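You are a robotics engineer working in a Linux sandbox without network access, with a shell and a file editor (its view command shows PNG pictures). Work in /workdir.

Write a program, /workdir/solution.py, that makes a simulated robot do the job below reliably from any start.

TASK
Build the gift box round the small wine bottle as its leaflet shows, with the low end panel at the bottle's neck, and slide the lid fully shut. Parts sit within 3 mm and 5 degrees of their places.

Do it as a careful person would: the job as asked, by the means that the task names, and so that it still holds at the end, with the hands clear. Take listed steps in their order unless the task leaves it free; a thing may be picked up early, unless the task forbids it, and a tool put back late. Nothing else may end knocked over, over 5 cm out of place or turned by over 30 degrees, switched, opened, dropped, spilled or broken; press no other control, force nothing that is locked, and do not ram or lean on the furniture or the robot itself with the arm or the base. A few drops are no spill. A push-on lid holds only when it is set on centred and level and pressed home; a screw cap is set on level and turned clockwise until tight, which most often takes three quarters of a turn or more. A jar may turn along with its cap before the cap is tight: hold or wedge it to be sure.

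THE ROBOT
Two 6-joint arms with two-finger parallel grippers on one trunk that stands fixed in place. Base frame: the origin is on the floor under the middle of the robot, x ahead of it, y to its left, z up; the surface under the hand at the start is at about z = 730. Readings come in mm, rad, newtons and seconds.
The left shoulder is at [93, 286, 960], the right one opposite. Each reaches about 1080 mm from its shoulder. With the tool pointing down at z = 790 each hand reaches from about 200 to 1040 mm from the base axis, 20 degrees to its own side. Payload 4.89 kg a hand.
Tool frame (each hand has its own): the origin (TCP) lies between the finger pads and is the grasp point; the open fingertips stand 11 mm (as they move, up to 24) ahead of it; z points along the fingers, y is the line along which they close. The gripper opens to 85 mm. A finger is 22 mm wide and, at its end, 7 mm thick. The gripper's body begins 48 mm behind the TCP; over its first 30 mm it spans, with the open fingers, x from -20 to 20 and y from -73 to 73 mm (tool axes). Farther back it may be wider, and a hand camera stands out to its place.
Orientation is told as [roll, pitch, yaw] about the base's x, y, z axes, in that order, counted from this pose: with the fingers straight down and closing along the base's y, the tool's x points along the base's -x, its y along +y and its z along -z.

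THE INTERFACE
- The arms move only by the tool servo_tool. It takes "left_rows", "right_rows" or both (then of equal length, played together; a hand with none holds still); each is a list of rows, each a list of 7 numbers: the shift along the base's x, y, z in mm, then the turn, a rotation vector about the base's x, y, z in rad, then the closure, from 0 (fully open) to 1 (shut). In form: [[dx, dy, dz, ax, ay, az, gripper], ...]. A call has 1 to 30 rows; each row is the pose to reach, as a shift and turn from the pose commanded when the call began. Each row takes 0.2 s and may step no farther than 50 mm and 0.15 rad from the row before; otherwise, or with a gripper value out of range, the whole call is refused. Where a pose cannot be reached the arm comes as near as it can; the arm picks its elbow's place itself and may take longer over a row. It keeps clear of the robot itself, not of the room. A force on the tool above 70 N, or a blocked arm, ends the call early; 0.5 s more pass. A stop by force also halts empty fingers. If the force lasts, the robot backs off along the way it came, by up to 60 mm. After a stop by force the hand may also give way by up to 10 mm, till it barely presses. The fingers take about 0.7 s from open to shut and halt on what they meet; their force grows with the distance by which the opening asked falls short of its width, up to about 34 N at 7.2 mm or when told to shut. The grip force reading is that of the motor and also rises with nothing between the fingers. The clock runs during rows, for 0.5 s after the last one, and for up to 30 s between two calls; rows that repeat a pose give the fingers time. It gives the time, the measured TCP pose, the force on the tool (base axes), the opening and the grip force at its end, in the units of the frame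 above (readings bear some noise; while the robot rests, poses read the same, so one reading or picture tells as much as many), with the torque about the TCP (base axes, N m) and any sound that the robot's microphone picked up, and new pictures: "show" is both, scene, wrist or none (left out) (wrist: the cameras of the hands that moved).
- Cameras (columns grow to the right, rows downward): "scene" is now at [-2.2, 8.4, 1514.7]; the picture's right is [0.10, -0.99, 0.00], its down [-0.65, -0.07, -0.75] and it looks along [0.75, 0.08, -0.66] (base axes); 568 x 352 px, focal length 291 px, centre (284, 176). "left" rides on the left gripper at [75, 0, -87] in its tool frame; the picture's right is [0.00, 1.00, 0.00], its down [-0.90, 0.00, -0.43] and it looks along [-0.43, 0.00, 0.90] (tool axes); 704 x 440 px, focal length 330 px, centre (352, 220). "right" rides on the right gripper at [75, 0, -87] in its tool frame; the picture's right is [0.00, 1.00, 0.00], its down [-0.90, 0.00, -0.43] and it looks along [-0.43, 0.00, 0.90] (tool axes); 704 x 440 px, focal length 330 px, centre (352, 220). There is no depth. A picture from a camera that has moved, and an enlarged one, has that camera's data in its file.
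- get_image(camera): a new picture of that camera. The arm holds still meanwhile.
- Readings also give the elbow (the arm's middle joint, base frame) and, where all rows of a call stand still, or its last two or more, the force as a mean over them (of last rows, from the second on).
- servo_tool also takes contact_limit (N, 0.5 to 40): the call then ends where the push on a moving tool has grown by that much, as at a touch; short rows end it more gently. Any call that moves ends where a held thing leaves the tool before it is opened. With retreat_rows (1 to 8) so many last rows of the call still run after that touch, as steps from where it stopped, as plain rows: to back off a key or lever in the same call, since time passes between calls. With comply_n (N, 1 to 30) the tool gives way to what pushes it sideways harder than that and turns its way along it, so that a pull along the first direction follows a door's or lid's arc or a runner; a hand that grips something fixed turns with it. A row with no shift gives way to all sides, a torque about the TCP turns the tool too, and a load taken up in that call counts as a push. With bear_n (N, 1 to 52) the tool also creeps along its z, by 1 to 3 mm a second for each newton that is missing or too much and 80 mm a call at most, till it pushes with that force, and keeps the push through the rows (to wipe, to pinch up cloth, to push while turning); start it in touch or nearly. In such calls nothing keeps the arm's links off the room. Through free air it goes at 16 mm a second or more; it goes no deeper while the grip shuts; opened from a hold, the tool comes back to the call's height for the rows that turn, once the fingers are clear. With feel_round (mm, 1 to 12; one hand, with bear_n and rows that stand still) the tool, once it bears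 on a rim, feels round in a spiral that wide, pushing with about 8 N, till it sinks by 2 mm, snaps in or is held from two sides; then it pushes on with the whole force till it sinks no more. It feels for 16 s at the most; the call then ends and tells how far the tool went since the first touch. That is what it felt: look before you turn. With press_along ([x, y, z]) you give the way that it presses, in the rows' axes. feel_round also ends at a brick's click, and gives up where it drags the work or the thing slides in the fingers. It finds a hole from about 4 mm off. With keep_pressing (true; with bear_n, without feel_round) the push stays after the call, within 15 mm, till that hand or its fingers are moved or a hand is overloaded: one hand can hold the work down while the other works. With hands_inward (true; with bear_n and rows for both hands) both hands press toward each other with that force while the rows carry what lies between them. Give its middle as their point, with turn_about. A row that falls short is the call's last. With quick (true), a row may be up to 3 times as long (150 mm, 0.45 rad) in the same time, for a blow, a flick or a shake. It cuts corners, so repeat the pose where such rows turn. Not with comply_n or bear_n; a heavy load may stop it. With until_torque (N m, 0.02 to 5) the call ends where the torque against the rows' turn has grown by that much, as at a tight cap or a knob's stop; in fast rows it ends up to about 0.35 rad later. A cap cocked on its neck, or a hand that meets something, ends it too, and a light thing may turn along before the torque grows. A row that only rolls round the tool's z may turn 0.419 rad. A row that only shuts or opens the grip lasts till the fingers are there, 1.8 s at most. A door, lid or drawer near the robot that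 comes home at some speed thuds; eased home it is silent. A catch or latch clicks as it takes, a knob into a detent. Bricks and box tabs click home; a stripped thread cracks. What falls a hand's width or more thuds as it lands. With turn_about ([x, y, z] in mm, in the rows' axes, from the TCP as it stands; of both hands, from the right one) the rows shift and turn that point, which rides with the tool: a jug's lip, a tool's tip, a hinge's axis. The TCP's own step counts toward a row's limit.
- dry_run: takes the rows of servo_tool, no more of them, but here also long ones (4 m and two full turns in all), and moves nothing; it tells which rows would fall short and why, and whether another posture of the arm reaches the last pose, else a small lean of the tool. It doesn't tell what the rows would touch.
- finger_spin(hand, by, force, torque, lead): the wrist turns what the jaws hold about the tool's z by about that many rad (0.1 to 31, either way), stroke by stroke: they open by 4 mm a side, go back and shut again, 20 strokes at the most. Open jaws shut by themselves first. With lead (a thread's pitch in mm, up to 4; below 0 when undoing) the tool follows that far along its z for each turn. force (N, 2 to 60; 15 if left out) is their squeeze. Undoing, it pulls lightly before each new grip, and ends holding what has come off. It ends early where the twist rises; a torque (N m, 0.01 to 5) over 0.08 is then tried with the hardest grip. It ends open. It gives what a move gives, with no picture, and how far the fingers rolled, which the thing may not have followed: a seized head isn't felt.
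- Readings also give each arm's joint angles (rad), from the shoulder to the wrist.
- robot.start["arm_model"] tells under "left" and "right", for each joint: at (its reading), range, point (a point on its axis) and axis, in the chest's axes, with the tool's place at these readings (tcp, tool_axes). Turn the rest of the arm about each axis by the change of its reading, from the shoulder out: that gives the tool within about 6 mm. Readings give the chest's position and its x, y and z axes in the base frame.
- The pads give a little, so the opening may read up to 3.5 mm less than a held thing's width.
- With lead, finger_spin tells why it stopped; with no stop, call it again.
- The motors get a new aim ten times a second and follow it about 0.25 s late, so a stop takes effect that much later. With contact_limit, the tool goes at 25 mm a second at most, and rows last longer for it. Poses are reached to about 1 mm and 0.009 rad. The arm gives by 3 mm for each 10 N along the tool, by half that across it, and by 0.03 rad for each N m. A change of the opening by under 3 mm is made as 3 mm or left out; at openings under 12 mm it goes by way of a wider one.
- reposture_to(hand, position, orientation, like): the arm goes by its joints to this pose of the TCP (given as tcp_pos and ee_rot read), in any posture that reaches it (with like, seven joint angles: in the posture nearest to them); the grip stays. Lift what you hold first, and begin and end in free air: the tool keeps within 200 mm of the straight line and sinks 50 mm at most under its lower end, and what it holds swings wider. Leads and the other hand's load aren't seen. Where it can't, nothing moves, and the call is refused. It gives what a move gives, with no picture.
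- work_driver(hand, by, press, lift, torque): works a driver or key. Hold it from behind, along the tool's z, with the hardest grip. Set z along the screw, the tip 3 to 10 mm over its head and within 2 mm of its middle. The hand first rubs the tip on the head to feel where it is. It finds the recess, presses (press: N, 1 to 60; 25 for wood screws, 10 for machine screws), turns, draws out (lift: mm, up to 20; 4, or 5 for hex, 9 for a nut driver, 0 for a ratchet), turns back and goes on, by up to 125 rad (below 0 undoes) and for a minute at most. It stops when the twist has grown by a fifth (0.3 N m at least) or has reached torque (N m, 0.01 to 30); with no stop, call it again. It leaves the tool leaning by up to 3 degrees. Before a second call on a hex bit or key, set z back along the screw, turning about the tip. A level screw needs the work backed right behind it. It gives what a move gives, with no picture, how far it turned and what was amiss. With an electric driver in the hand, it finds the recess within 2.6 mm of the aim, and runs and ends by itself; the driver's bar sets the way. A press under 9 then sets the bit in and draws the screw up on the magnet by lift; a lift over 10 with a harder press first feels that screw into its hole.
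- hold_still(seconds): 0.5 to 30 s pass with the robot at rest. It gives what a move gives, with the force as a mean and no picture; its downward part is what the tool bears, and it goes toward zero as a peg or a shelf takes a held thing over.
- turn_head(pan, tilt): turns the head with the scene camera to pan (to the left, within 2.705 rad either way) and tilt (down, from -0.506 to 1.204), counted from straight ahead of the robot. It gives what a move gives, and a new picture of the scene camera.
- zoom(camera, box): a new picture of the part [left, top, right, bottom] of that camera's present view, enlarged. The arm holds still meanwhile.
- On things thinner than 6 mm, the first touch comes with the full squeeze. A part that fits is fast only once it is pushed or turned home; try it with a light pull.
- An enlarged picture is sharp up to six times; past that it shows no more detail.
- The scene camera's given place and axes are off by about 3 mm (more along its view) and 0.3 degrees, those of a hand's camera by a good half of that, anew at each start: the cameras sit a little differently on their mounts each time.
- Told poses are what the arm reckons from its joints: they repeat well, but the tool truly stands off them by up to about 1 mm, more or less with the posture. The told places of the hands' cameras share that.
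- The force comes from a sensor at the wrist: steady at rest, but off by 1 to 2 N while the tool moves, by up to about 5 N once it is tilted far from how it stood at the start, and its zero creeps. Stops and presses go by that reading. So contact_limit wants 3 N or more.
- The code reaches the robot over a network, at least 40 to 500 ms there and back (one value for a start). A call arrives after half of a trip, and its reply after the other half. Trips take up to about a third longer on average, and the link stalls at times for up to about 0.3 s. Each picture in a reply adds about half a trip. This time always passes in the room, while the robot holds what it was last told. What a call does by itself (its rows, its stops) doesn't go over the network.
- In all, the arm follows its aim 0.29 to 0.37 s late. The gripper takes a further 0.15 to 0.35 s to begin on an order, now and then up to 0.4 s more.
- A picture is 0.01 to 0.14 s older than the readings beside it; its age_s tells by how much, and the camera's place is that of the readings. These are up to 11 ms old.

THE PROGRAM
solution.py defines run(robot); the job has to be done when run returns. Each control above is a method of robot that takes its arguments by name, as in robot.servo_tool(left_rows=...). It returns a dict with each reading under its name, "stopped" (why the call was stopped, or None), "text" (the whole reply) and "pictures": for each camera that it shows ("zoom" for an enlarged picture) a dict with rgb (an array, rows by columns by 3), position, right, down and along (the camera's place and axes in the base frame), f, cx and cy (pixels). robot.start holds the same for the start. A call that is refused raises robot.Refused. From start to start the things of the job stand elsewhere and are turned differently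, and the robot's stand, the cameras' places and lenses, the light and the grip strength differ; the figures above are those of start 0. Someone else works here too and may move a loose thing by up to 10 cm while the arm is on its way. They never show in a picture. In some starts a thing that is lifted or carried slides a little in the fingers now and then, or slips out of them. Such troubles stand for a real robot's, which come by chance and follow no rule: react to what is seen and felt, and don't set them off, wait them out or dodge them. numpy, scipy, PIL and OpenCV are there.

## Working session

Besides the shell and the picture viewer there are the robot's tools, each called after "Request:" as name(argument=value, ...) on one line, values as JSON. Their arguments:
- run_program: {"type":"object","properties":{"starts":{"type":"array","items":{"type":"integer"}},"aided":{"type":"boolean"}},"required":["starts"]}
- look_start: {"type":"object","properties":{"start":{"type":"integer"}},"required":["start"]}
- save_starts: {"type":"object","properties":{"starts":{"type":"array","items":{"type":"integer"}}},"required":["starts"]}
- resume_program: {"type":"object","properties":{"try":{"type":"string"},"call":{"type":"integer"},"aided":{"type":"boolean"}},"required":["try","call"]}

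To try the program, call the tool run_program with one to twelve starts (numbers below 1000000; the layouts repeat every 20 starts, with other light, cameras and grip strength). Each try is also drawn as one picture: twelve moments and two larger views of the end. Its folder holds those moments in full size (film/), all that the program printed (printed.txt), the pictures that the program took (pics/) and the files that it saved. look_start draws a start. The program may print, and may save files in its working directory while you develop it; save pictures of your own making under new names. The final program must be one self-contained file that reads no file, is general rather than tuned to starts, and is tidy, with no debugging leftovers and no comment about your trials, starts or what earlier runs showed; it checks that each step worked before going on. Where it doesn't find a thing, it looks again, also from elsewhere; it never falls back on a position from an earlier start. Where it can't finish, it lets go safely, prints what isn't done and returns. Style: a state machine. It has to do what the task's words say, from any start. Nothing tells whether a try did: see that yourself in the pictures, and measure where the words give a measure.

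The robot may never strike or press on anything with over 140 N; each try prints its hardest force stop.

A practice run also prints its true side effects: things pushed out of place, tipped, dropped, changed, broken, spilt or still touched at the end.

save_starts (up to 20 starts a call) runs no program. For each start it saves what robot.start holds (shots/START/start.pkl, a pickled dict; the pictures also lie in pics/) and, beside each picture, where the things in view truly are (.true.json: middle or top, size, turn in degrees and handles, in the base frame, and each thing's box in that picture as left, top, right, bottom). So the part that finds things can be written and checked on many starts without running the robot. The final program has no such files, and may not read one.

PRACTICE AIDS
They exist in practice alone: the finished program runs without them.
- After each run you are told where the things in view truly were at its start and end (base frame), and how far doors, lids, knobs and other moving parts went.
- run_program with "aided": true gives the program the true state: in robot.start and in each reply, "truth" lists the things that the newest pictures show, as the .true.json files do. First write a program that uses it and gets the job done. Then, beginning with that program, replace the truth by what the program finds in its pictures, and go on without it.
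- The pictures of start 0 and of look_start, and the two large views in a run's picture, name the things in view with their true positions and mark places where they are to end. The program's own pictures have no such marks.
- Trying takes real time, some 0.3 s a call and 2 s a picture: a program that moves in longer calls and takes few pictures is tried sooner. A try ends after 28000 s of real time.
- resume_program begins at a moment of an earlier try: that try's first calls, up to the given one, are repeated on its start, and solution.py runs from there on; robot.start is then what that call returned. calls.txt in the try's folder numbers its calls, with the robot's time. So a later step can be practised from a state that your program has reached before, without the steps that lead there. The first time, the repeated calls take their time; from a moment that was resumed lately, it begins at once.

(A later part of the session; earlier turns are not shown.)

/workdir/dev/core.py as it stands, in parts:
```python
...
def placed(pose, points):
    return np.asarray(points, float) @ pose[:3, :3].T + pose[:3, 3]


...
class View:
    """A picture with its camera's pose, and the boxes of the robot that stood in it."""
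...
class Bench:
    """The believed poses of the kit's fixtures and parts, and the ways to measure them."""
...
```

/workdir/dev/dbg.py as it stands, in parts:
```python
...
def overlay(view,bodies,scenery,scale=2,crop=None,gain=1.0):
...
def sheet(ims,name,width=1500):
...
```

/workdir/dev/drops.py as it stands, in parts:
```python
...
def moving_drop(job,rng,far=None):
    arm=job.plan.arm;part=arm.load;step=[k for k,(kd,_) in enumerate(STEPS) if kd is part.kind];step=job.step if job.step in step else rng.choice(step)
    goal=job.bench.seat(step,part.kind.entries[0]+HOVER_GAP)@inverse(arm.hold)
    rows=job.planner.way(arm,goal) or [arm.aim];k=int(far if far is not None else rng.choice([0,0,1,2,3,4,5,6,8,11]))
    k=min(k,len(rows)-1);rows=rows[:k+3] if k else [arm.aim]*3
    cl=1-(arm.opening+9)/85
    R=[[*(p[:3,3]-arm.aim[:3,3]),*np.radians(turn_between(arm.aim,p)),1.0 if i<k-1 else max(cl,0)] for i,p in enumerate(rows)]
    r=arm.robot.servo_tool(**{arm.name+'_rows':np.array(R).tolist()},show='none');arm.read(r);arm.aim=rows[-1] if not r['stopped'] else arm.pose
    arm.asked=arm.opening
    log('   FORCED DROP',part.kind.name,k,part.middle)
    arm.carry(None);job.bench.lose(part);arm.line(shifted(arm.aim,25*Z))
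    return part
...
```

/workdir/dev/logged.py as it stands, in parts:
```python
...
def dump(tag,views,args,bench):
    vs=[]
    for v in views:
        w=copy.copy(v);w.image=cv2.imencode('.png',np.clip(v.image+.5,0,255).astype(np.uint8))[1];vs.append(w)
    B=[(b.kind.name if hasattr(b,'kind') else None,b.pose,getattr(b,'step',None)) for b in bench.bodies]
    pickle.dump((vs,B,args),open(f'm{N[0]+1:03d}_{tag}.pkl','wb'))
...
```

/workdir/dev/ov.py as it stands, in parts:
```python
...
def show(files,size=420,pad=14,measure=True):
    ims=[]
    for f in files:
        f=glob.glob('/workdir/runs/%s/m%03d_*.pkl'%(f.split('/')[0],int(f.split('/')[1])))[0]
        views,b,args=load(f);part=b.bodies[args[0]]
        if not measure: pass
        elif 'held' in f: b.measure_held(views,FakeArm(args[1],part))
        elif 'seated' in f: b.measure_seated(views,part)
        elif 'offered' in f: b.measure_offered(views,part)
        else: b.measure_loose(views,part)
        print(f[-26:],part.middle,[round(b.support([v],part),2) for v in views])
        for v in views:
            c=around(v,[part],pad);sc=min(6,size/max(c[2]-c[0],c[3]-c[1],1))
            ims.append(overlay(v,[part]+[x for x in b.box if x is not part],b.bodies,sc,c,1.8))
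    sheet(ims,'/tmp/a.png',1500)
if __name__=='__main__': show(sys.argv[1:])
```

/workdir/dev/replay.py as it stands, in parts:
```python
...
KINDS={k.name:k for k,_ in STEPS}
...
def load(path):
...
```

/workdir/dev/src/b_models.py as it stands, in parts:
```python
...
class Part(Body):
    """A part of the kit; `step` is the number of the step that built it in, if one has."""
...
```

Request:
run_program(starts=[20,21,23,24,26,28,29,30,32,35,38,47], aided=true)

```text
start 20: the program ran to its end; ended at 297 s after 120 calls; force stops 0; side effects: none; picture: runs/030_start20/film.png
truly, at the start (base frame, mm): grooved walnut corner post middle [705.0, -95.0, 790.0], turned 0.0 degrees; grooved walnut corner post middle [705.0, -145.0, 790.0], turned -90.0 degrees; grooved walnut corner post middle [705.0, -195.0, 790.0], turned -90.0 degrees; grooved walnut corner post middle [705.0, -245.0, 790.0], turned -180.0 degrees; railed side panel middle [836.0, 420.0, 785.0], turned -90.0 degrees; railed side panel middle [891.0, 420.0, 785.0], turned -90.0 degrees; tall end panel middle [775.0, 356.0, 785.0], turned -90.0 degrees; low end panel middle [775.0, 484.0, 779.0], turned -90.0 degrees; bottle neck cradle middle [720.0, 356.0, 766.0], turned -90.0 degrees; small wine bottle middle [927.0, -319.0, 840.0], turned -20.0 degrees; small sliding lid middle [815.0, -166.0, 769.0], turned -90.0 degrees
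truly, at the end (base frame, mm): grooved walnut corner post middle [705.0, -95.0, 790.0], turned 0.0 degrees; grooved walnut corner post middle [704.0, -145.0, 790.0], turned -89.0 degrees; grooved walnut corner post middle [705.0, -195.0, 790.0], turned -90.0 degrees; grooved walnut corner post middle [705.0, -245.0, 790.0], turned 180.0 degrees; railed side panel middle [836.0, 420.0, 785.0], turned -90.0 degrees; railed side panel middle [891.0, 420.0, 785.0], turned -90.0 degrees; tall end panel middle [774.0, 356.0, 785.0], turned -90.0 degrees; low end panel middle [778.0, 435.0, 799.0], turned -80.0 degrees; bottle neck cradle middle [720.0, 356.0, 766.0], turned -90.0 degrees; bottle foot cradle middle [952.0, 359.0, 756.0], turned 122.0 degrees; small wine bottle middle [927.0, -319.0, 840.0], turned -20.0 degrees; small sliding lid middle [825.0, -149.0, 769.0], turned -90.0 degrees; mortised gift box floor middle [835.0, 120.0, 749.0], turned -90.0 degrees; ice pail leaflet middle [1089.0, -105.0, 863.0], turned -90.0 degrees; teal kit board middle [820.0, 120.0, 748.0], turned -90.0 degrees

start 21: the program ran to its end; ended at 261 s after 120 calls; force stops 0; side effects: none; picture: runs/030_start21/film.png
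truly, at the start (base frame, mm): grooved walnut corner post middle [605.0, -95.0, 790.0], turned 0.0 degrees; grooved walnut corner post middle [605.0, -145.0, 790.0], turned -90.0 degrees; grooved walnut corner post middle [605.0, -195.0, 790.0], turned -90.0 degrees; grooved walnut corner post middle [605.0, -245.0, 790.0], turned -180.0 degrees; railed side panel middle [736.0, 420.0, 785.0], turned -90.0 degrees; railed side panel middle [791.0, 420.0, 785.0], turned -90.0 degrees; tall end panel middle [675.0, 356.0, 785.0], turned -90.0 degrees; low end panel middle [675.0, 484.0, 779.0], turned -90.0 degrees; bottle neck cradle middle [620.0, 356.0, 766.0], turned -90.0 degrees; bottle foot cradle middle [548.0, 511.0, 744.0], turned 97.0 degrees; small wine bottle middle [808.0, -300.0, 840.0], turned 78.0 degrees; small sliding lid middle [715.0, -166.0, 769.0], turned -90.0 degrees; mortised gift box floor middle [735.0, 120.0, 749.0], turned -90.0 degrees; teal kit board middle [720.0, 120.0, 748.0], turned -90.0 degrees
truly, at the end (base frame, mm): grooved walnut corner post middle [605.0, -96.0, 790.0], turned 1.0 degrees; grooved walnut corner post middle [605.0, -145.0, 790.0], turned -90.0 degrees; grooved walnut corner post middle [605.0, -195.0, 790.0], turned -90.0 degrees; grooved walnut corner post middle [611.0, -221.0, 798.0], turned -171.0 degrees; railed side panel middle [736.0, 420.0, 785.0], turned -90.0 degrees; railed side panel middle [827.0, 404.0, 760.0], turned -74.0 degrees; tall end panel middle [675.0, 356.0, 785.0], turned -90.0 degrees; low end panel middle [675.0, 484.0, 779.0], turned -90.0 degrees; bottle neck cradle middle [553.0, 319.0, 741.0], turned -91.0 degrees; bottle foot cradle middle [548.0, 511.0, 744.0], turned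 97.0 degrees; small sliding lid middle [715.0, -166.0, 769.0], turned -90.0 degrees; mortised gift box floor middle [735.0, 120.0, 749.0], turned -90.0 degrees; teal kit board middle [720.0, 120.0, 748.0], turned -90.0 degrees; ice pail leaflet middle [989.0, -105.0, 863.0], turned -90.0 degrees

start 23: the program ran to its end; ended at 227 s after 108 calls; force stops 0; side effects: none; picture: runs/030_start23/film.png
truly, at the start (base frame, mm): grooved walnut corner post middle [605.0, -95.0, 790.0], turned 0.0 degrees; grooved walnut corner post middle [605.0, -145.0, 790.0], turned -90.0 degrees; grooved walnut corner post middle [605.0, -195.0, 790.0], turned -90.0 degrees; grooved walnut corner post middle [605.0, -245.0, 790.0], turned -180.0 degrees; railed side panel middle [736.0, 420.0, 785.0], turned -90.0 degrees; railed side panel middle [791.0, 420.0, 785.0], turned -90.0 degrees; tall end panel middle [675.0, 356.0, 785.0], turned -90.0 degrees; low end panel middle [675.0, 484.0, 779.0], turned -90.0 degrees; bottle neck cradle middle [620.0, 356.0, 766.0], turned -90.0 degrees; bottle foot cradle middle [568.0, 161.0, 756.0], turned -30.0 degrees; small wine bottle middle [804.0, -204.0, 840.0], turned -6.0 degrees; small sliding lid middle [715.0, -166.0, 769.0], turned -90.0 degrees; teal kit board middle [720.0, 120.0, 748.0], turned -90.0 degrees; mortised gift box floor middle [735.0, 120.0, 749.0], turned -90.0 degrees; gift box leaflet middle [989.0, 345.0, 863.0], turned -90.0 degrees
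truly, at the end (base frame, mm): grooved walnut corner post middle [678.0, -43.0, 751.0], turned -88.0 degrees; grooved walnut corner post middle [605.0, -145.0, 790.0], turned -90.0 degrees; grooved walnut corner post middle [548.0, -211.0, 748.0], turned 0.0 degrees; grooved walnut corner post middle [605.0, -245.0, 790.0], turned 180.0 degrees; railed side panel middle [736.0, 420.0, 785.0], turned -90.0 degrees; railed side panel middle [791.0, 420.0, 785.0], turned -90.0 degrees; tall end panel middle [675.0, 356.0, 785.0], turned -90.0 degrees; low end panel middle [675.0, 484.0, 779.0], turned -90.0 degrees; bottle neck cradle middle [584.0, 360.0, 761.0], turned -87.0 degrees; bottle foot cradle middle [568.0, 161.0, 756.0], turned -30.0 degrees; small wine bottle middle [804.0, -204.0, 840.0], turned -6.0 degrees; small sliding lid middle [715.0, -166.0, 769.0], turned -90.0 degrees; mortised gift box floor middle [735.0, 120.0, 749.0], turned -90.0 degrees
the side panel has slipped out of the fingers

start 24: the program ran to its end; ended at 278 s after 121 calls; force stops 0; side effects: none; picture: runs/030_start24/film.png
truly, at the start (base frame, mm): grooved walnut corner post middle [655.0, -195.0, 790.0], turned 0.0 degrees; grooved walnut corner post middle [655.0, -245.0, 790.0], turned -90.0 degrees; grooved walnut corner post middle [655.0, -295.0, 790.0], turned -90.0 degrees; grooved walnut corner post middle [655.0, -345.0, 790.0], turned -180.0 degrees; railed side panel middle [786.0, 320.0, 785.0], turned -90.0 degrees; railed side panel middle [841.0, 320.0, 785.0], turned -90.0 degrees; tall end panel middle [725.0, 256.0, 785.0], turned -90.0 degrees; low end panel middle [725.0, 384.0, 779.0], turned -90.0 degrees;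 bottle neck cradle middle [670.0, 256.0, 766.0], turned -90.0 degrees; bottle foot cradle middle [629.0, 113.0, 756.0], turned -58.0 degrees; small wine bottle middle [860.0, -361.0, 840.0], turned 89.0 degrees; small sliding lid middle [765.0, -266.0, 769.0], turned -90.0 degrees; teal kit board middle [770.0, 20.0, 748.0], turned -90.0 degrees; mortised gift box floor middle [785.0, 20.0, 749.0], turned -90.0 degrees
truly, at the end (base frame, mm): grooved walnut corner post middle [655.0, -195.0, 790.0], turned 0.0 degrees; grooved walnut corner post middle [655.0, -245.0, 790.0], turned -90.0 degrees; grooved walnut corner post middle [655.0, -295.0, 790.0], turned -90.0 degrees; grooved walnut corner post middle [688.0, -328.0, 751.0], turned -7.0 degrees; railed side panel middle [786.0, 320.0, 785.0], turned -90.0 degrees; railed side panel middle [846.0, 248.0, 765.0], turned -93.0 degrees; tall end panel middle [725.0, 256.0, 785.0], turned -90.0 degrees; low end panel middle [725.0, 384.0, 779.0], turned -90.0 degrees; bottle neck cradle middle [670.0, 256.0, 766.0], turned -90.0 degrees; bottle foot cradle middle [632.0, 121.0, 756.0], turned -83.0 degrees; small wine bottle middle [860.0, -361.0, 840.0], turned 89.0 degrees; small sliding lid middle [766.0, -266.0, 769.0], turned -89.0 degrees; mortised gift box floor middle [785.0, 20.0, 749.0], turned -90.0 degrees

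start 26: the program ran to its end; ended at 202 s after 100 calls; force stops 0; side effects: gift post2 on the floor; picture: runs/030_start26/film.png
truly, at the start (base frame, mm): grooved walnut corner post middle [655.0, -295.0, 790.0], turned 0.0 degrees; grooved walnut corner post middle [655.0, -345.0, 790.0], turned -90.0 degrees; grooved walnut corner post middle [655.0, -395.0, 790.0], turned -90.0 degrees; grooved walnut corner post middle [655.0, -445.0, 790.0], turned -180.0 degrees; railed side panel middle [786.0, 220.0, 785.0], turned -90.0 degrees; railed side panel middle [841.0, 220.0, 785.0], turned -90.0 degrees; tall end panel middle [725.0, 156.0, 785.0], turned -90.0 degrees; low end panel middle [725.0, 284.0, 779.0], turned -90.0 degrees; bottle neck cradle middle [670.0, 156.0, 766.0], turned -90.0 degrees; bottle foot cradle middle [622.0, 377.0, 734.0], turned 19.0 degrees; small wine bottle middle [877.0, -497.0, 840.0], turned -54.0 degrees; small sliding lid middle [765.0, -366.0, 769.0], turned -90.0 degrees; teal kit board middle [770.0, -80.0, 748.0], turned -90.0 degrees
truly, at the end (base frame, mm): grooved walnut corner post middle [655.0, -295.0, 790.0], turned 0.0 degrees; grooved walnut corner post middle [661.0, -336.0, 798.0], turned -98.0 degrees; grooved walnut corner post middle [297.0, -413.0, 9.0], turned -79.0 degrees; grooved walnut corner post middle [655.0, -445.0, 790.0], turned 180.0 degrees; railed side panel middle [786.0, 220.0, 785.0], turned -90.0 degrees; railed side panel middle [899.0, 193.0, 756.0], turned -96.0 degrees; tall end panel middle [725.0, 156.0, 785.0], turned -90.0 degrees; low end panel middle [725.0, 284.0, 779.0], turned -90.0 degrees; bottle neck cradle middle [670.0, 156.0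, 766.0], turned -90.0 degrees; bottle foot cradle middle [622.0, 377.0, 734.0], turned 19.0 degrees; small wine bottle middle [877.0, -497.0, 840.0], turned -54.0 degrees; small sliding lid middle [765.0, -366.0, 769.0], turned -90.0 degrees; mortised gift box floor middle [785.0, -80.0, 749.0], turned -90.0 degrees

start 28: the program ran to its end; ended at 250 s after 124 calls; force stops 0; side effects: none; picture: runs/030_start28/film.png
truly, at the start (base frame, mm): grooved walnut corner post middle [655.0, -145.0, 790.0], turned 0.0 degrees; grooved walnut corner post middle [655.0, -195.0, 790.0], turned -90.0 degrees; grooved walnut corner post middle [655.0, -245.0, 790.0], turned -90.0 degrees; grooved walnut corner post middle [655.0, -295.0, 790.0], turned -180.0 degrees; railed side panel middle [786.0, 370.0, 785.0], turned -90.0 degrees; railed side panel middle [841.0, 370.0, 785.0], turned -90.0 degrees; tall end panel middle [725.0, 306.0, 785.0], turned -90.0 degrees; low end panel middle [725.0, 434.0, 779.0], turned -90.0 degrees; bottle neck cradle middle [670.0, 306.0, 766.0], turned -90.0 degrees; bottle foot cradle middle [621.0, 230.0, 756.0], turned -111.0 degrees; small wine bottle middle [878.0, -346.0, 840.0], turned -146.0 degrees; small sliding lid middle [765.0, -216.0, 769.0], turned -90.0 degrees; teal kit board middle [770.0, 70.0, 748.0], turned -90.0 degrees; gift box leaflet middle [1039.0, 295.0, 863.0], turned -90.0 degrees; mortised gift box floor middle [785.0, 70.0, 749.0], turned -90.0 degrees
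truly, at the end (base frame, mm): grooved walnut corner post middle [654.0, -97.0, 761.0], turned 1.0 degrees; grooved walnut corner post middle [654.0, -151.0, 779.0], turned -89.0 degrees; grooved walnut corner post middle [660.0, -194.0, 778.0], turned -90.0 degrees; grooved walnut corner post middle [655.0, -295.0, 790.0], turned 180.0 degrees; railed side panel middle [786.0, 370.0, 785.0], turned -90.0 degrees; railed side panel middle [841.0, 370.0, 785.0], turned -90.0 degrees; tall end panel middle [741.0, 271.0, 805.0], turned -66.0 degrees; low end panel middle [725.0, 434.0, 779.0], turned -90.0 degrees; bottle neck cradle middle [670.0, 306.0, 766.0], turned -90.0 degrees; bottle foot cradle middle [590.0, 237.0, 744.0], turned -115.0 degrees; small wine bottle middle [878.0, -346.0, 840.0], turned -146.0 degrees; small sliding lid middle [772.0, -206.0, 769.0], turned -91.0 degrees; mortised gift box floor middle [785.0, 70.0, 749.0], turned -90.0 degrees; ice pail leaflet middle [1039.0, -155.0, 863.0], turned -90.0 degrees; teal kit board middle [770.0, 70.0, 748.0], turned -90.0 degrees

start 29: the program ran to its end; ended at 240 s after 122 calls; force stops 0; side effects: none; picture: runs/030_start29/film.png
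truly, at the start (base frame, mm): grooved walnut corner post middle [655.0, -195.0, 790.0], turned 0.0 degrees; grooved walnut corner post middle [655.0, -245.0, 790.0], turned -90.0 degrees; grooved walnut corner post middle [655.0, -295.0, 790.0], turned -90.0 degrees; grooved walnut corner post middle [655.0, -345.0, 790.0], turned -180.0 degrees; railed side panel middle [786.0, 320.0, 785.0], turned -90.0 degrees; railed side panel middle [841.0, 320.0, 785.0], turned -90.0 degrees; tall end panel middle [725.0, 256.0, 785.0], turned -90.0 degrees; low end panel middle [725.0, 384.0, 779.0], turned -90.0 degrees; bottle neck cradle middle [670.0, 256.0, 766.0], turned -90.0 degrees; bottle foot cradle middle [642.0, 177.0, 756.0], turned -40.0 degrees; small wine bottle middle [866.0, -411.0, 840.0], turned 67.0 degrees; small sliding lid middle [765.0, -266.0, 769.0], turned -90.0 degrees; teal kit board middle [770.0, 20.0, 748.0], turned -90.0 degrees; mortised gift box floor middle [785.0, 20.0, 749.0], turned -90.0 degrees; gift box leaflet middle [1039.0, 245.0, 863.0], turned -90.0 degrees
truly, at the end (base frame, mm): grooved walnut corner post middle [664.0, -117.0, 751.0], turned 87.0 degrees; grooved walnut corner post middle [655.0, -245.0, 790.0], turned -90.0 degrees; grooved walnut corner post middle [655.0, -295.0, 790.0], turned -90.0 degrees; grooved walnut corner post middle [655.0, -345.0, 790.0], turned 180.0 degrees; railed side panel middle [786.0, 320.0, 785.0], turned -90.0 degrees; railed side panel middle [841.0, 320.0, 785.0], turned -90.0 degrees; tall end panel middle [725.0, 256.0, 785.0], turned -90.0 degrees; low end panel middle [692.0, 384.0, 767.0], turned -88.0 degrees; bottle neck cradle middle [670.0, 256.0, 766.0], turned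 -90.0 degrees; bottle foot cradle middle [658.0, 165.0, 756.0], turned -54.0 degrees; small wine bottle middle [866.0, -411.0, 840.0], turned 67.0 degrees; small sliding lid middle [766.0, -268.0, 769.0], turned -90.0 degrees; mortised gift box floor middle [785.0, 20.0, 749.0], turned -90.0 degrees; ice pail leaflet middle [1039.0, -205.0, 863.0], turned -90.0 degrees; teal kit board middle [770.0, 20.0, 748.0], turned -90.0 degrees

start 30: the program ran to its end; ended at 250 s after 120 calls; force stops 0; side effects: none; picture: runs/030_start30/film.png
truly, at the start (base frame, mm): grooved walnut corner post middle [755.0, -195.0, 790.0], turned 0.0 degrees; grooved walnut corner post middle [755.0, -245.0, 790.0], turned -90.0 degrees; grooved walnut corner post middle [755.0, -295.0, 790.0], turned -90.0 degrees; grooved walnut corner post middle [755.0, -345.0, 790.0], turned -180.0 degrees; railed side panel middle [886.0, 320.0, 785.0], turned -90.0 degrees; railed side panel middle [941.0, 320.0, 785.0], turned -90.0 degrees; tall end panel middle [825.0, 256.0, 785.0], turned -90.0 degrees; low end panel middle [825.0, 384.0, 779.0], turned -90.0 degrees; bottle neck cradle middle [770.0, 256.0, 766.0], turned -90.0 degrees; bottle foot cradle middle [736.0, 369.0, 756.0], turned 103.0 degrees; small wine bottle middle [980.0, -318.0, 840.0], turned -179.0 degrees; small sliding lid middle [865.0, -266.0, 769.0], turned -90.0 degrees; teal kit board middle [870.0, 20.0, 748.0], turned -90.0 degrees; mortised gift box floor middle [885.0, 20.0, 749.0], turned -90.0 degrees
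truly, at the end (base frame, mm): grooved walnut corner post middle [755.0, -195.0, 790.0], turned 0.0 degrees; grooved walnut corner post middle [755.0, -244.0, 790.0], turned -92.0 degrees; grooved walnut corner post middle [755.0, -295.0, 790.0], turned -90.0 degrees; grooved walnut corner post middle [755.0, -345.0, 790.0], turned 178.0 degrees; railed side panel middle [886.0, 320.0, 785.0], turned -90.0 degrees; railed side panel middle [941.0, 320.0, 785.0], turned -90.0 degrees; tall end panel middle [825.0, 255.0, 785.0], turned -90.0 degrees; low end panel middle [830.0, 355.0, 799.0], turned -95.0 degrees; bottle neck cradle middle [770.0, 256.0, 766.0], turned -90.0 degrees; bottle foot cradle middle [756.0, 331.0, 767.0], turned 90.0 degrees; small wine bottle middle [980.0, -318.0, 840.0], turned -179.0 degrees; small sliding lid middle [865.0, -266.0, 769.0], turned -90.0 degrees; ice pail leaflet middle [1139.0, -205.0, 863.0], turned -90.0 degrees; mortised gift box floor middle [885.0, 20.0, 749.0], turned -90.0 degrees

start 32: the program ran to its end; ended at 302 s after 121 calls; force stops 0; side effects: gift post0 on the floor; picture: runs/030_start32/film.png
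truly, at the start (base frame, mm): grooved walnut corner post middle [705.0, -145.0, 790.0], turned 0.0 degrees; grooved walnut corner post middle [705.0, -195.0, 790.0], turned -90.0 degrees; grooved walnut corner post middle [705.0, -245.0, 790.0], turned -90.0 degrees; grooved walnut corner post middle [705.0, -295.0, 790.0], turned -180.0 degrees; railed side panel middle [836.0, 370.0, 785.0], turned -90.0 degrees; railed side panel middle [891.0, 370.0, 785.0], turned -90.0 degrees; tall end panel middle [775.0, 306.0, 785.0], turned -90.0 degrees; low end panel middle [775.0, 434.0, 779.0], turned -90.0 degrees; bottle neck cradle middle [720.0, 306.0, 766.0], turned -90.0 degrees; bottle foot cradle middle [687.0, 450.0, 756.0], turned -80.0 degrees; small wine bottle middle [941.0, -294.0, 840.0], turned 45.0 degrees; small sliding lid middle [815.0, -216.0, 769.0], turned -90.0 degrees
truly, at the end (base frame, mm): grooved walnut corner post middle [71.0, -385.0, 9.0], turned -29.0 degrees; grooved walnut corner post middle [705.0, -195.0, 790.0], turned -91.0 degrees; grooved walnut corner post middle [705.0, -245.0, 790.0], turned -90.0 degrees; grooved walnut corner post middle [705.0, -295.0, 790.0], turned -180.0 degrees; railed side panel middle [836.0, 370.0, 785.0], turned -90.0 degrees; railed side panel middle [891.0, 370.0, 785.0], turned -90.0 degrees; tall end panel middle [748.0, 233.0, 766.0], turned -76.0 degrees; low end panel middle [775.0, 434.0, 779.0], turned -90.0 degrees; bottle neck cradle middle [671.0, 249.0, 764.0], turned 55.0 degrees; bottle foot cradle middle [687.0, 450.0, 756.0], turned -81.0 degrees; small wine bottle middle [941.0, -294.0, 840.0], turned 45.0 degrees; small sliding lid middle [815.0, -216.0, 769.0], turned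 -90.0 degrees; mortised gift box floor middle [835.0, 70.0, 749.0], turned -90.0 degrees

start 35: the program ran to its end; ended at 246 s after 119 calls; force stops 0; side effects: none; picture: runs/030_start35/film.png
truly, at the start (base frame, mm): grooved walnut corner post middle [555.0, -245.0, 790.0], turned 0.0 degrees; grooved walnut corner post middle [555.0, -295.0, 790.0], turned -90.0 degrees; grooved walnut corner post middle [555.0, -345.0, 790.0], turned -90.0 degrees; grooved walnut corner post middle [555.0, -395.0, 790.0], turned -180.0 degrees; railed side panel middle [686.0, 270.0, 785.0], turned -90.0 degrees; railed side panel middle [741.0, 270.0, 785.0], turned -90.0 degrees; tall end panel middle [625.0, 206.0, 785.0], turned -90.0 degrees; low end panel middle [625.0, 334.0, 779.0], turned -90.0 degrees; bottle neck cradle middle [570.0, 206.0, 766.0], turned -90.0 degrees; bottle foot cradle middle [793.0, 262.0, 756.0], turned -73.0 degrees; small wine bottle middle [754.0, -378.0, 840.0], turned 95.0 degrees; small sliding lid middle [665.0, -316.0, 769.0], turned -90.0 degrees; ice pail leaflet middle [939.0, -255.0, 863.0], turned -90.0 degrees; gift box leaflet middle [939.0, 195.0, 863.0], turned -90.0 degrees; mortised gift box floor middle [685.0, -30.0, 749.0], turned -90.0 degrees; teal kit board middle [670.0, -30.0, 748.0], turned -90.0 degrees
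truly, at the end (base frame, mm): grooved walnut corner post middle [555.0, -245.0, 790.0], turned 0.0 degrees; grooved walnut corner post middle [555.0, -295.0, 790.0], turned -88.0 degrees; grooved walnut corner post middle [555.0, -345.0, 790.0], turned -90.0 degrees; grooved walnut corner post middle [555.0, -395.0, 790.0], turned -180.0 degrees; railed side panel middle [686.0, 270.0, 785.0], turned -90.0 degrees; railed side panel middle [747.0, 92.0, 762.0], turned -84.0 degrees; tall end panel middle [625.0, 206.0, 785.0], turned -90.0 degrees; low end panel middle [625.0, 334.0, 779.0], turned -90.0 degrees; bottle neck cradle middle [570.0, 206.0, 766.0], turned -90.0 degrees; bottle foot cradle middle [780.0, 234.0, 756.0], turned -87.0 degrees; small wine bottle middle [754.0, -378.0, 840.0], turned 95.0 degrees; small sliding lid middle [679.0, -295.0, 769.0], turned -92.0 degrees; mortised gift box floor middle [685.0, -30.0, 749.0], turned -90.0 degrees; ice pail leaflet middle [939.0, -255.0, 863.0], turned -90.0 degrees; teal kit board middle [670.0, -30.0, 748.0], turned -90.0 degrees

start 38: the program ran to its end; ended at 223 s after 101 calls; force stops 0; side effects: none; picture: runs/030_start38/film.png
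truly, at the start (base frame, mm): grooved walnut corner post middle [655.0, -295.0, 790.0], turned 0.0 degrees; grooved walnut corner post middle [655.0, -345.0, 790.0], turned -90.0 degrees; grooved walnut corner post middle [655.0, -395.0, 790.0], turned -90.0 degrees; grooved walnut corner post middle [655.0, -445.0, 790.0], turned -180.0 degrees; railed side panel middle [786.0, 220.0, 785.0], turned -90.0 degrees; railed side panel middle [841.0, 220.0, 785.0], turned -90.0 degrees; tall end panel middle [725.0, 156.0, 785.0], turned -90.0 degrees; low end panel middle [725.0, 284.0, 779.0], turned -90.0 degrees; bottle neck cradle middle [670.0, 156.0, 766.0], turned -90.0 degrees; bottle foot cradle middle [594.0, 94.0, 734.0], turned 80.0 degrees; small wine bottle middle [823.0, -657.0, 756.0], turned 180.0 degrees; small sliding lid middle [765.0, -366.0, 769.0], turned -90.0 degrees; teal kit board middle [770.0, -80.0, 748.0], turned -90.0 degrees; mortised gift box floor middle [785.0, -80.0, 749.0], turned -90.0 degrees; ice pail leaflet middle [1039.0, -305.0, 863.0], turned -90.0 degrees
truly, at the end (base frame, mm): grooved walnut corner post middle [706.0, -207.0, 784.0], turned 50.0 degrees; grooved walnut corner post middle [655.0, -345.0, 790.0], turned -90.0 degrees; grooved walnut corner post middle [655.0, -395.0, 790.0], turned -90.0 degrees; grooved walnut corner post middle [655.0, -445.0, 790.0], turned -180.0 degrees; railed side panel middle [786.0, 220.0, 785.0], turned -90.0 degrees; railed side panel middle [841.0, 220.0, 785.0], turned -90.0 degrees; tall end panel middle [725.0, 156.0, 785.0], turned -90.0 degrees; low end panel middle [725.0, 284.0, 779.0], turned -90.0 degrees; bottle neck cradle middle [670.0, 156.0, 766.0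], turned -90.0 degrees; bottle foot cradle middle [594.0, 94.0, 734.0], turned 80.0 degrees; small wine bottle middle [823.0, -657.0, 756.0], turned 180.0 degrees; small sliding lid middle [766.0, -372.0, 769.0], turned -90.0 degrees; ice pail leaflet middle [1039.0, -305.0, 863.0], turned -90.0 degrees; mortised gift box floor middle [785.0, -80.0, 749.0], turned -90.0 degrees; teal kit board middle [770.0, -80.0, 748.0], turned -90.0 degrees

start 47: the program ran to its end; ended at 262 s after 120 calls; force stops 0; side effects: gift side0 on the floor; picture: runs/030_start47/film.png
truly, at the start (base frame, mm): grooved walnut corner post middle [755.0, -145.0, 790.0], turned 0.0 degrees; grooved walnut corner post middle [755.0, -195.0, 790.0], turned -90.0 degrees; grooved walnut corner post middle [755.0, -245.0, 790.0], turned -90.0 degrees; grooved walnut corner post middle [755.0, -295.0, 790.0], turned -180.0 degrees; railed side panel middle [886.0, 370.0, 785.0], turned -90.0 degrees; railed side panel middle [941.0, 370.0, 785.0], turned -90.0 degrees; tall end panel middle [825.0, 306.0, 785.0], turned -90.0 degrees; low end panel middle [825.0, 434.0, 779.0], turned -90.0 degrees; bottle neck cradle middle [770.0, 306.0, 766.0], turned -90.0 degrees; small wine bottle middle [993.0, -322.0, 840.0], turned -164.0 degrees; small sliding lid middle [865.0, -216.0, 769.0], turned -90.0 degrees
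truly, at the end (base frame, mm): grooved walnut corner post middle [755.0, -145.0, 790.0], turned 0.0 degrees; grooved walnut corner post middle [755.0, -195.0, 790.0], turned -90.0 degrees; grooved walnut corner post middle [755.0, -245.0, 790.0], turned -90.0 degrees; grooved walnut corner post middle [762.0, -273.0, 798.0], turned 170.0 degrees; railed side panel middle [311.0, 394.0, 4.0], turned 1.0 degrees; railed side panel middle [941.0, 370.0, 785.0], turned -90.0 degrees; tall end panel middle [825.0, 306.0, 785.0], turned -90.0 degrees; low end panel middle [825.0, 434.0, 779.0], turned -90.0 degrees; bottle neck cradle middle [803.0, 206.0, 746.0], turned -116.0 degrees; small wine bottle middle [993.0, -322.0, 840.0], turned -164.0 degrees; small sliding lid middle [866.0, -222.0, 769.0], turned -91.0 degrees; ice pail leaflet middle [1139.0, -155.0, 863.0], turned -90.0 degrees; mortised gift box floor middle [885.0, 70.0, 749.0], turned -90.0 degrees; teal kit board middle [870.0, 70.0, 748.0], turned -90.0 degrees
```

```bash
cd /workdir; for d in runs/030_*; do echo "== $d"; grep -E "FORCED|TRUTH|SETBACK" $d/log.txt | sed -e "s/'name': //; s/'size'[^]]*], //; s/, 'box.*//; s/'//g; s/\.0//g" | awk '/FORCED/{printf "%s", $0; next} {print}' | sed -e 's/  */ /g; s/FORCED DROP//; s/TRUTH {[a-z ]*, centre:/->/; s/foot_top_z://' | cut -c1-140; done
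```

```text
== runs/030_start20
  corner post 0 [ 703.8 -144.7 830.2] -> [704, -145, 790], yaw: -89, tilt: 0,  [748, 832]}
  foot cradle 1 [923.3 321.6 865.5] -> [952, 359, 756], yaw: 122, tilt: 0,  [742, 769]}
  low end panel 4 [792. 361.4 885.9] -> [778, 436, 799], yaw: -80, tilt: 9,  [767, 831]}
  lid 1 [ 833.7 -130.1 832.2] -> [825, -149, 769], yaw: -90, tilt: 0,  [758, 780]}
== runs/030_start21
  corner post 6 [ 618.6 -196. 930.7] -> [611, -221, 798], yaw: -171, tilt: 0,  [756, 839]}
  neck cradle 4 [634.1 248. 804.9] -> [553, 319, 741], yaw: -91, tilt: 114,  [730, 753]}
  side panel 5 [788.2 349.5 892.3] -> [827, 404, 760], yaw: -74, tilt: 101,  [739, 782]}
  corner post 0 [603.8 -95.9 830. ] -> [605, -96, 790], yaw: 1, tilt: 0,  [748, 832]}
== runs/030_start23
  corner post 3 [670.9 -6.7 830.2] -> [678, -43, 751], yaw: -86, tilt: 90,  [742, 760]}
  neck cradle 2 [614.7 292.7 805.6] -> [584, 360, 761], yaw: -87, tilt: 0,  [742, 779]}
SETBACK the side panel has slipped out of the fingers
  corner post 4 [ 634.6 -129.2 932. ] -> [548, -211, 748], yaw: 0, tilt: 109,  [725, 771]}
== runs/030_start24
  corner post 0 [ 653.6 -195.7 830.9] -> [655, -195, 790], yaw: 0, tilt: 0,  [748, 832]}
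  foot cradle 5 [632.5 125.2 791. ] -> [632, 121, 756], yaw: -83, tilt: 0,  [742, 769]}
  side panel 6 [784.3 158.2 891.9] -> [846, 248, 765], yaw: -93, tilt: 90,  [757, 773]}
  corner post 8 [ 675.8 -277.2 929.9] -> [688, -328, 751], yaw: -7, tilt: 90,  [742, 760]}
== runs/030_start26
  corner post 5 [ 678.4 -296.5 930.4] -> [661, -336, 798], yaw: -98, tilt: 0,  [756, 840]}
  side panel 6 [866.3 167.4 922. ] -> [899, 193, 756], yaw: -96, tilt: 102,  [738, 774]}
  corner post 5 [ 523.2 -361.3 900.8] -> [297, -413, 9], yaw: -79, tilt: 90,  [0, 18]}
== runs/030_start28
  corner post 5 [ 680.1 -181.5 930.6] -> [654, -97, 761], yaw: 1, tilt: 104,  [742, 780]}
  foot cradle 3 [657.9 201. 796.5] -> [590, 237, 744], yaw: -115, tilt: 0,  [730, 757]}
  tall end panel 4 [758.7 236.1 866.1] -> [741, 271, 805], yaw: -66, tilt: 0,  [767, 843]}
  lid 1 [ 784.7 -181.6 831.6] -> [772, -206, 769], yaw: -91, tilt: 0,  [758, 780]}
== runs/030_start29
  corner post 6 [734.2 -89.1 820.3] -> [664, -117, 751], yaw: 94, tilt: 90,  [742, 760]}
  foot cradle 3 [677.9 153.4 825.7] -> [658, 165, 756], yaw: -54, tilt: 0,  [742, 769]}
  low end panel 3 [738.4 283.3 886. ] -> [692, 384, 767], yaw: -88, tilt: 109,  [753, 781]}
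  lid 0 [ 766.8 -267.5 799.3] -> [766, -268, 769], yaw: -90, tilt: 0,  [758, 780]}
== runs/030_start30
  corner post 0 [ 755.2 -245.7 830.3] -> [755, -244, 790], yaw: -92, tilt: 0,  [748, 832]}
  foot cradle 6 [787.5 270.7 895.5] -> [756, 331, 767], yaw: 90, tilt: 0,  [753, 780]}
  low end panel 3 [842.4 282.1 886.2] -> [830, 355, 799], yaw: -95, tilt: 0,  [767, 831]}
  corner post 0 [ 755.3 -345.9 830.9] -> [755, -345, 790], yaw: 178, tilt: 0,  [748, 832]}
== runs/030_start32
  corner post 0 [ 704.1 -193.6 830. ] -> [705, -195, 790], yaw: -91, tilt: 0,  [748, 832]}
  neck cradle 4 [730.9 208.2 836.2] -> [671, 249, 764], yaw: 51, tilt: 90,  [742, 786]}
  tall end panel 5 [810.8 228.4 870.2] -> [748, 233, 766], yaw: -76, tilt: 107,  [741, 790]}
  corner post 3 [ 650.3 -129.5 900.4] -> [71, -385, 9], yaw: -29, tilt: 90,  [0, 18]}
== runs/030_start35
  corner post 1 [ 554.6 -295.7 929.9] -> [555, -295, 790], yaw: -88, tilt: 0,  [748, 832]}
  foot cradle 4 [760.1 188.8 866.4] -> [780, 234, 756], yaw: -87, tilt: 0,  [742, 769]}
  side panel 8 [669.3 61.2 891.7] -> [747, 92, 762], yaw: -84, tilt: 96,  [742, 782]}
  lid 2 [ 684.9 -280.9 832.7] -> [679, -295, 769], yaw: -92, tilt: 0,  [758, 780]}
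== runs/030_start38
  corner post 8 [ 726.3 -170.1 830.1] -> [706, -207, 784], yaw: 50, tilt: 0,  [742, 825]}
  tall end panel 0 [723.3 156.8 834.6] -> [725, 156, 785], yaw: -90, tilt: 0,  [747, 823]}
  lid 0 [ 765.3 -365.8 868.6] -> [766, -372, 769], yaw: -90, tilt: 0,  [758, 780]}
== runs/030_start47
  corner post 6 [ 771.8 -247.2 930.1] -> [762, -273, 798], yaw: 170, tilt: 0,  [756, 839]}
  neck cradle 5 [799.2 175.9 834.3] -> [779, 217, 761], yaw: -116, tilt: 0,  [742, 779]}
  side panel 6 [798.3 305.8 892. ] -> [311, 394, 4], yaw: 1, tilt: 80,  [-10, 19]}
  lid 0 [ 866.2 -217.9 879.6] -> [866, -222, 769], yaw: -91, tilt: 0,  [758, 780]}
```

```bash
cd /workdir/dev; cat > dd.py <<'E'
from replay import *
def cases():
    for f in sorted(glob.glob('/workdir/runs/030_*/m*_drop.pkl')):
        a=pickle.load(open(f,'rb'))[2]
        if a[3] and a[3]['centre'][2]>700: yield f
def get(f):
    c=f.replace('/','_');c='/tmp/cache'+c
    if not os.path.exists(c):
        views,b,args=load(f)
        for v in views: v.image=v.image.astype(np.float16)
        pickle.dump([v.__dict__ for v in views],open(c,'wb'))
    vs,B,args=pickle.load(open(f,'rb'));views=[]
    for d in pickle.load(open(c,'rb')):
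        v=View.__new__(View);v.__dict__.update(d);v.image=v.image.astype(np.float32);views.append(v)
    bench=Bench(B[0][1]);bench.floor.pose=B[2][1];bench.parts=[];bench.missing=[]
    for n,p,s in B[3:]:
        q=Part(KINDS[n],p);q.step=s;bench.parts.append(q)
    return views,bench,args
if __name__=='__main__':
    ims=[]
    for k,f in enumerate(cases()):
        views,b,a=get(f);t=a[3]
        if t['tilt']<5 and a[0]=='lid' or np.linalg.norm(placed(a[2],KINDS[a[0]].shape.middle)-t['centre'])<9: continue
        v=views[1+a[4]] if len(views)>1+a[4] else views[1]
        im=cv2.resize(overlay(v,[],[],1,None,1.4),(298,186),interpolation=cv2.INTER_AREA)
        cv2.putText(im,f'{k}',(3,16),0,.6,(0,255,255),2);ims.append(im)
    sheet(ims,'/tmp/a.png',1510)
E
python3 dd.py
```

```text
(no output)
```

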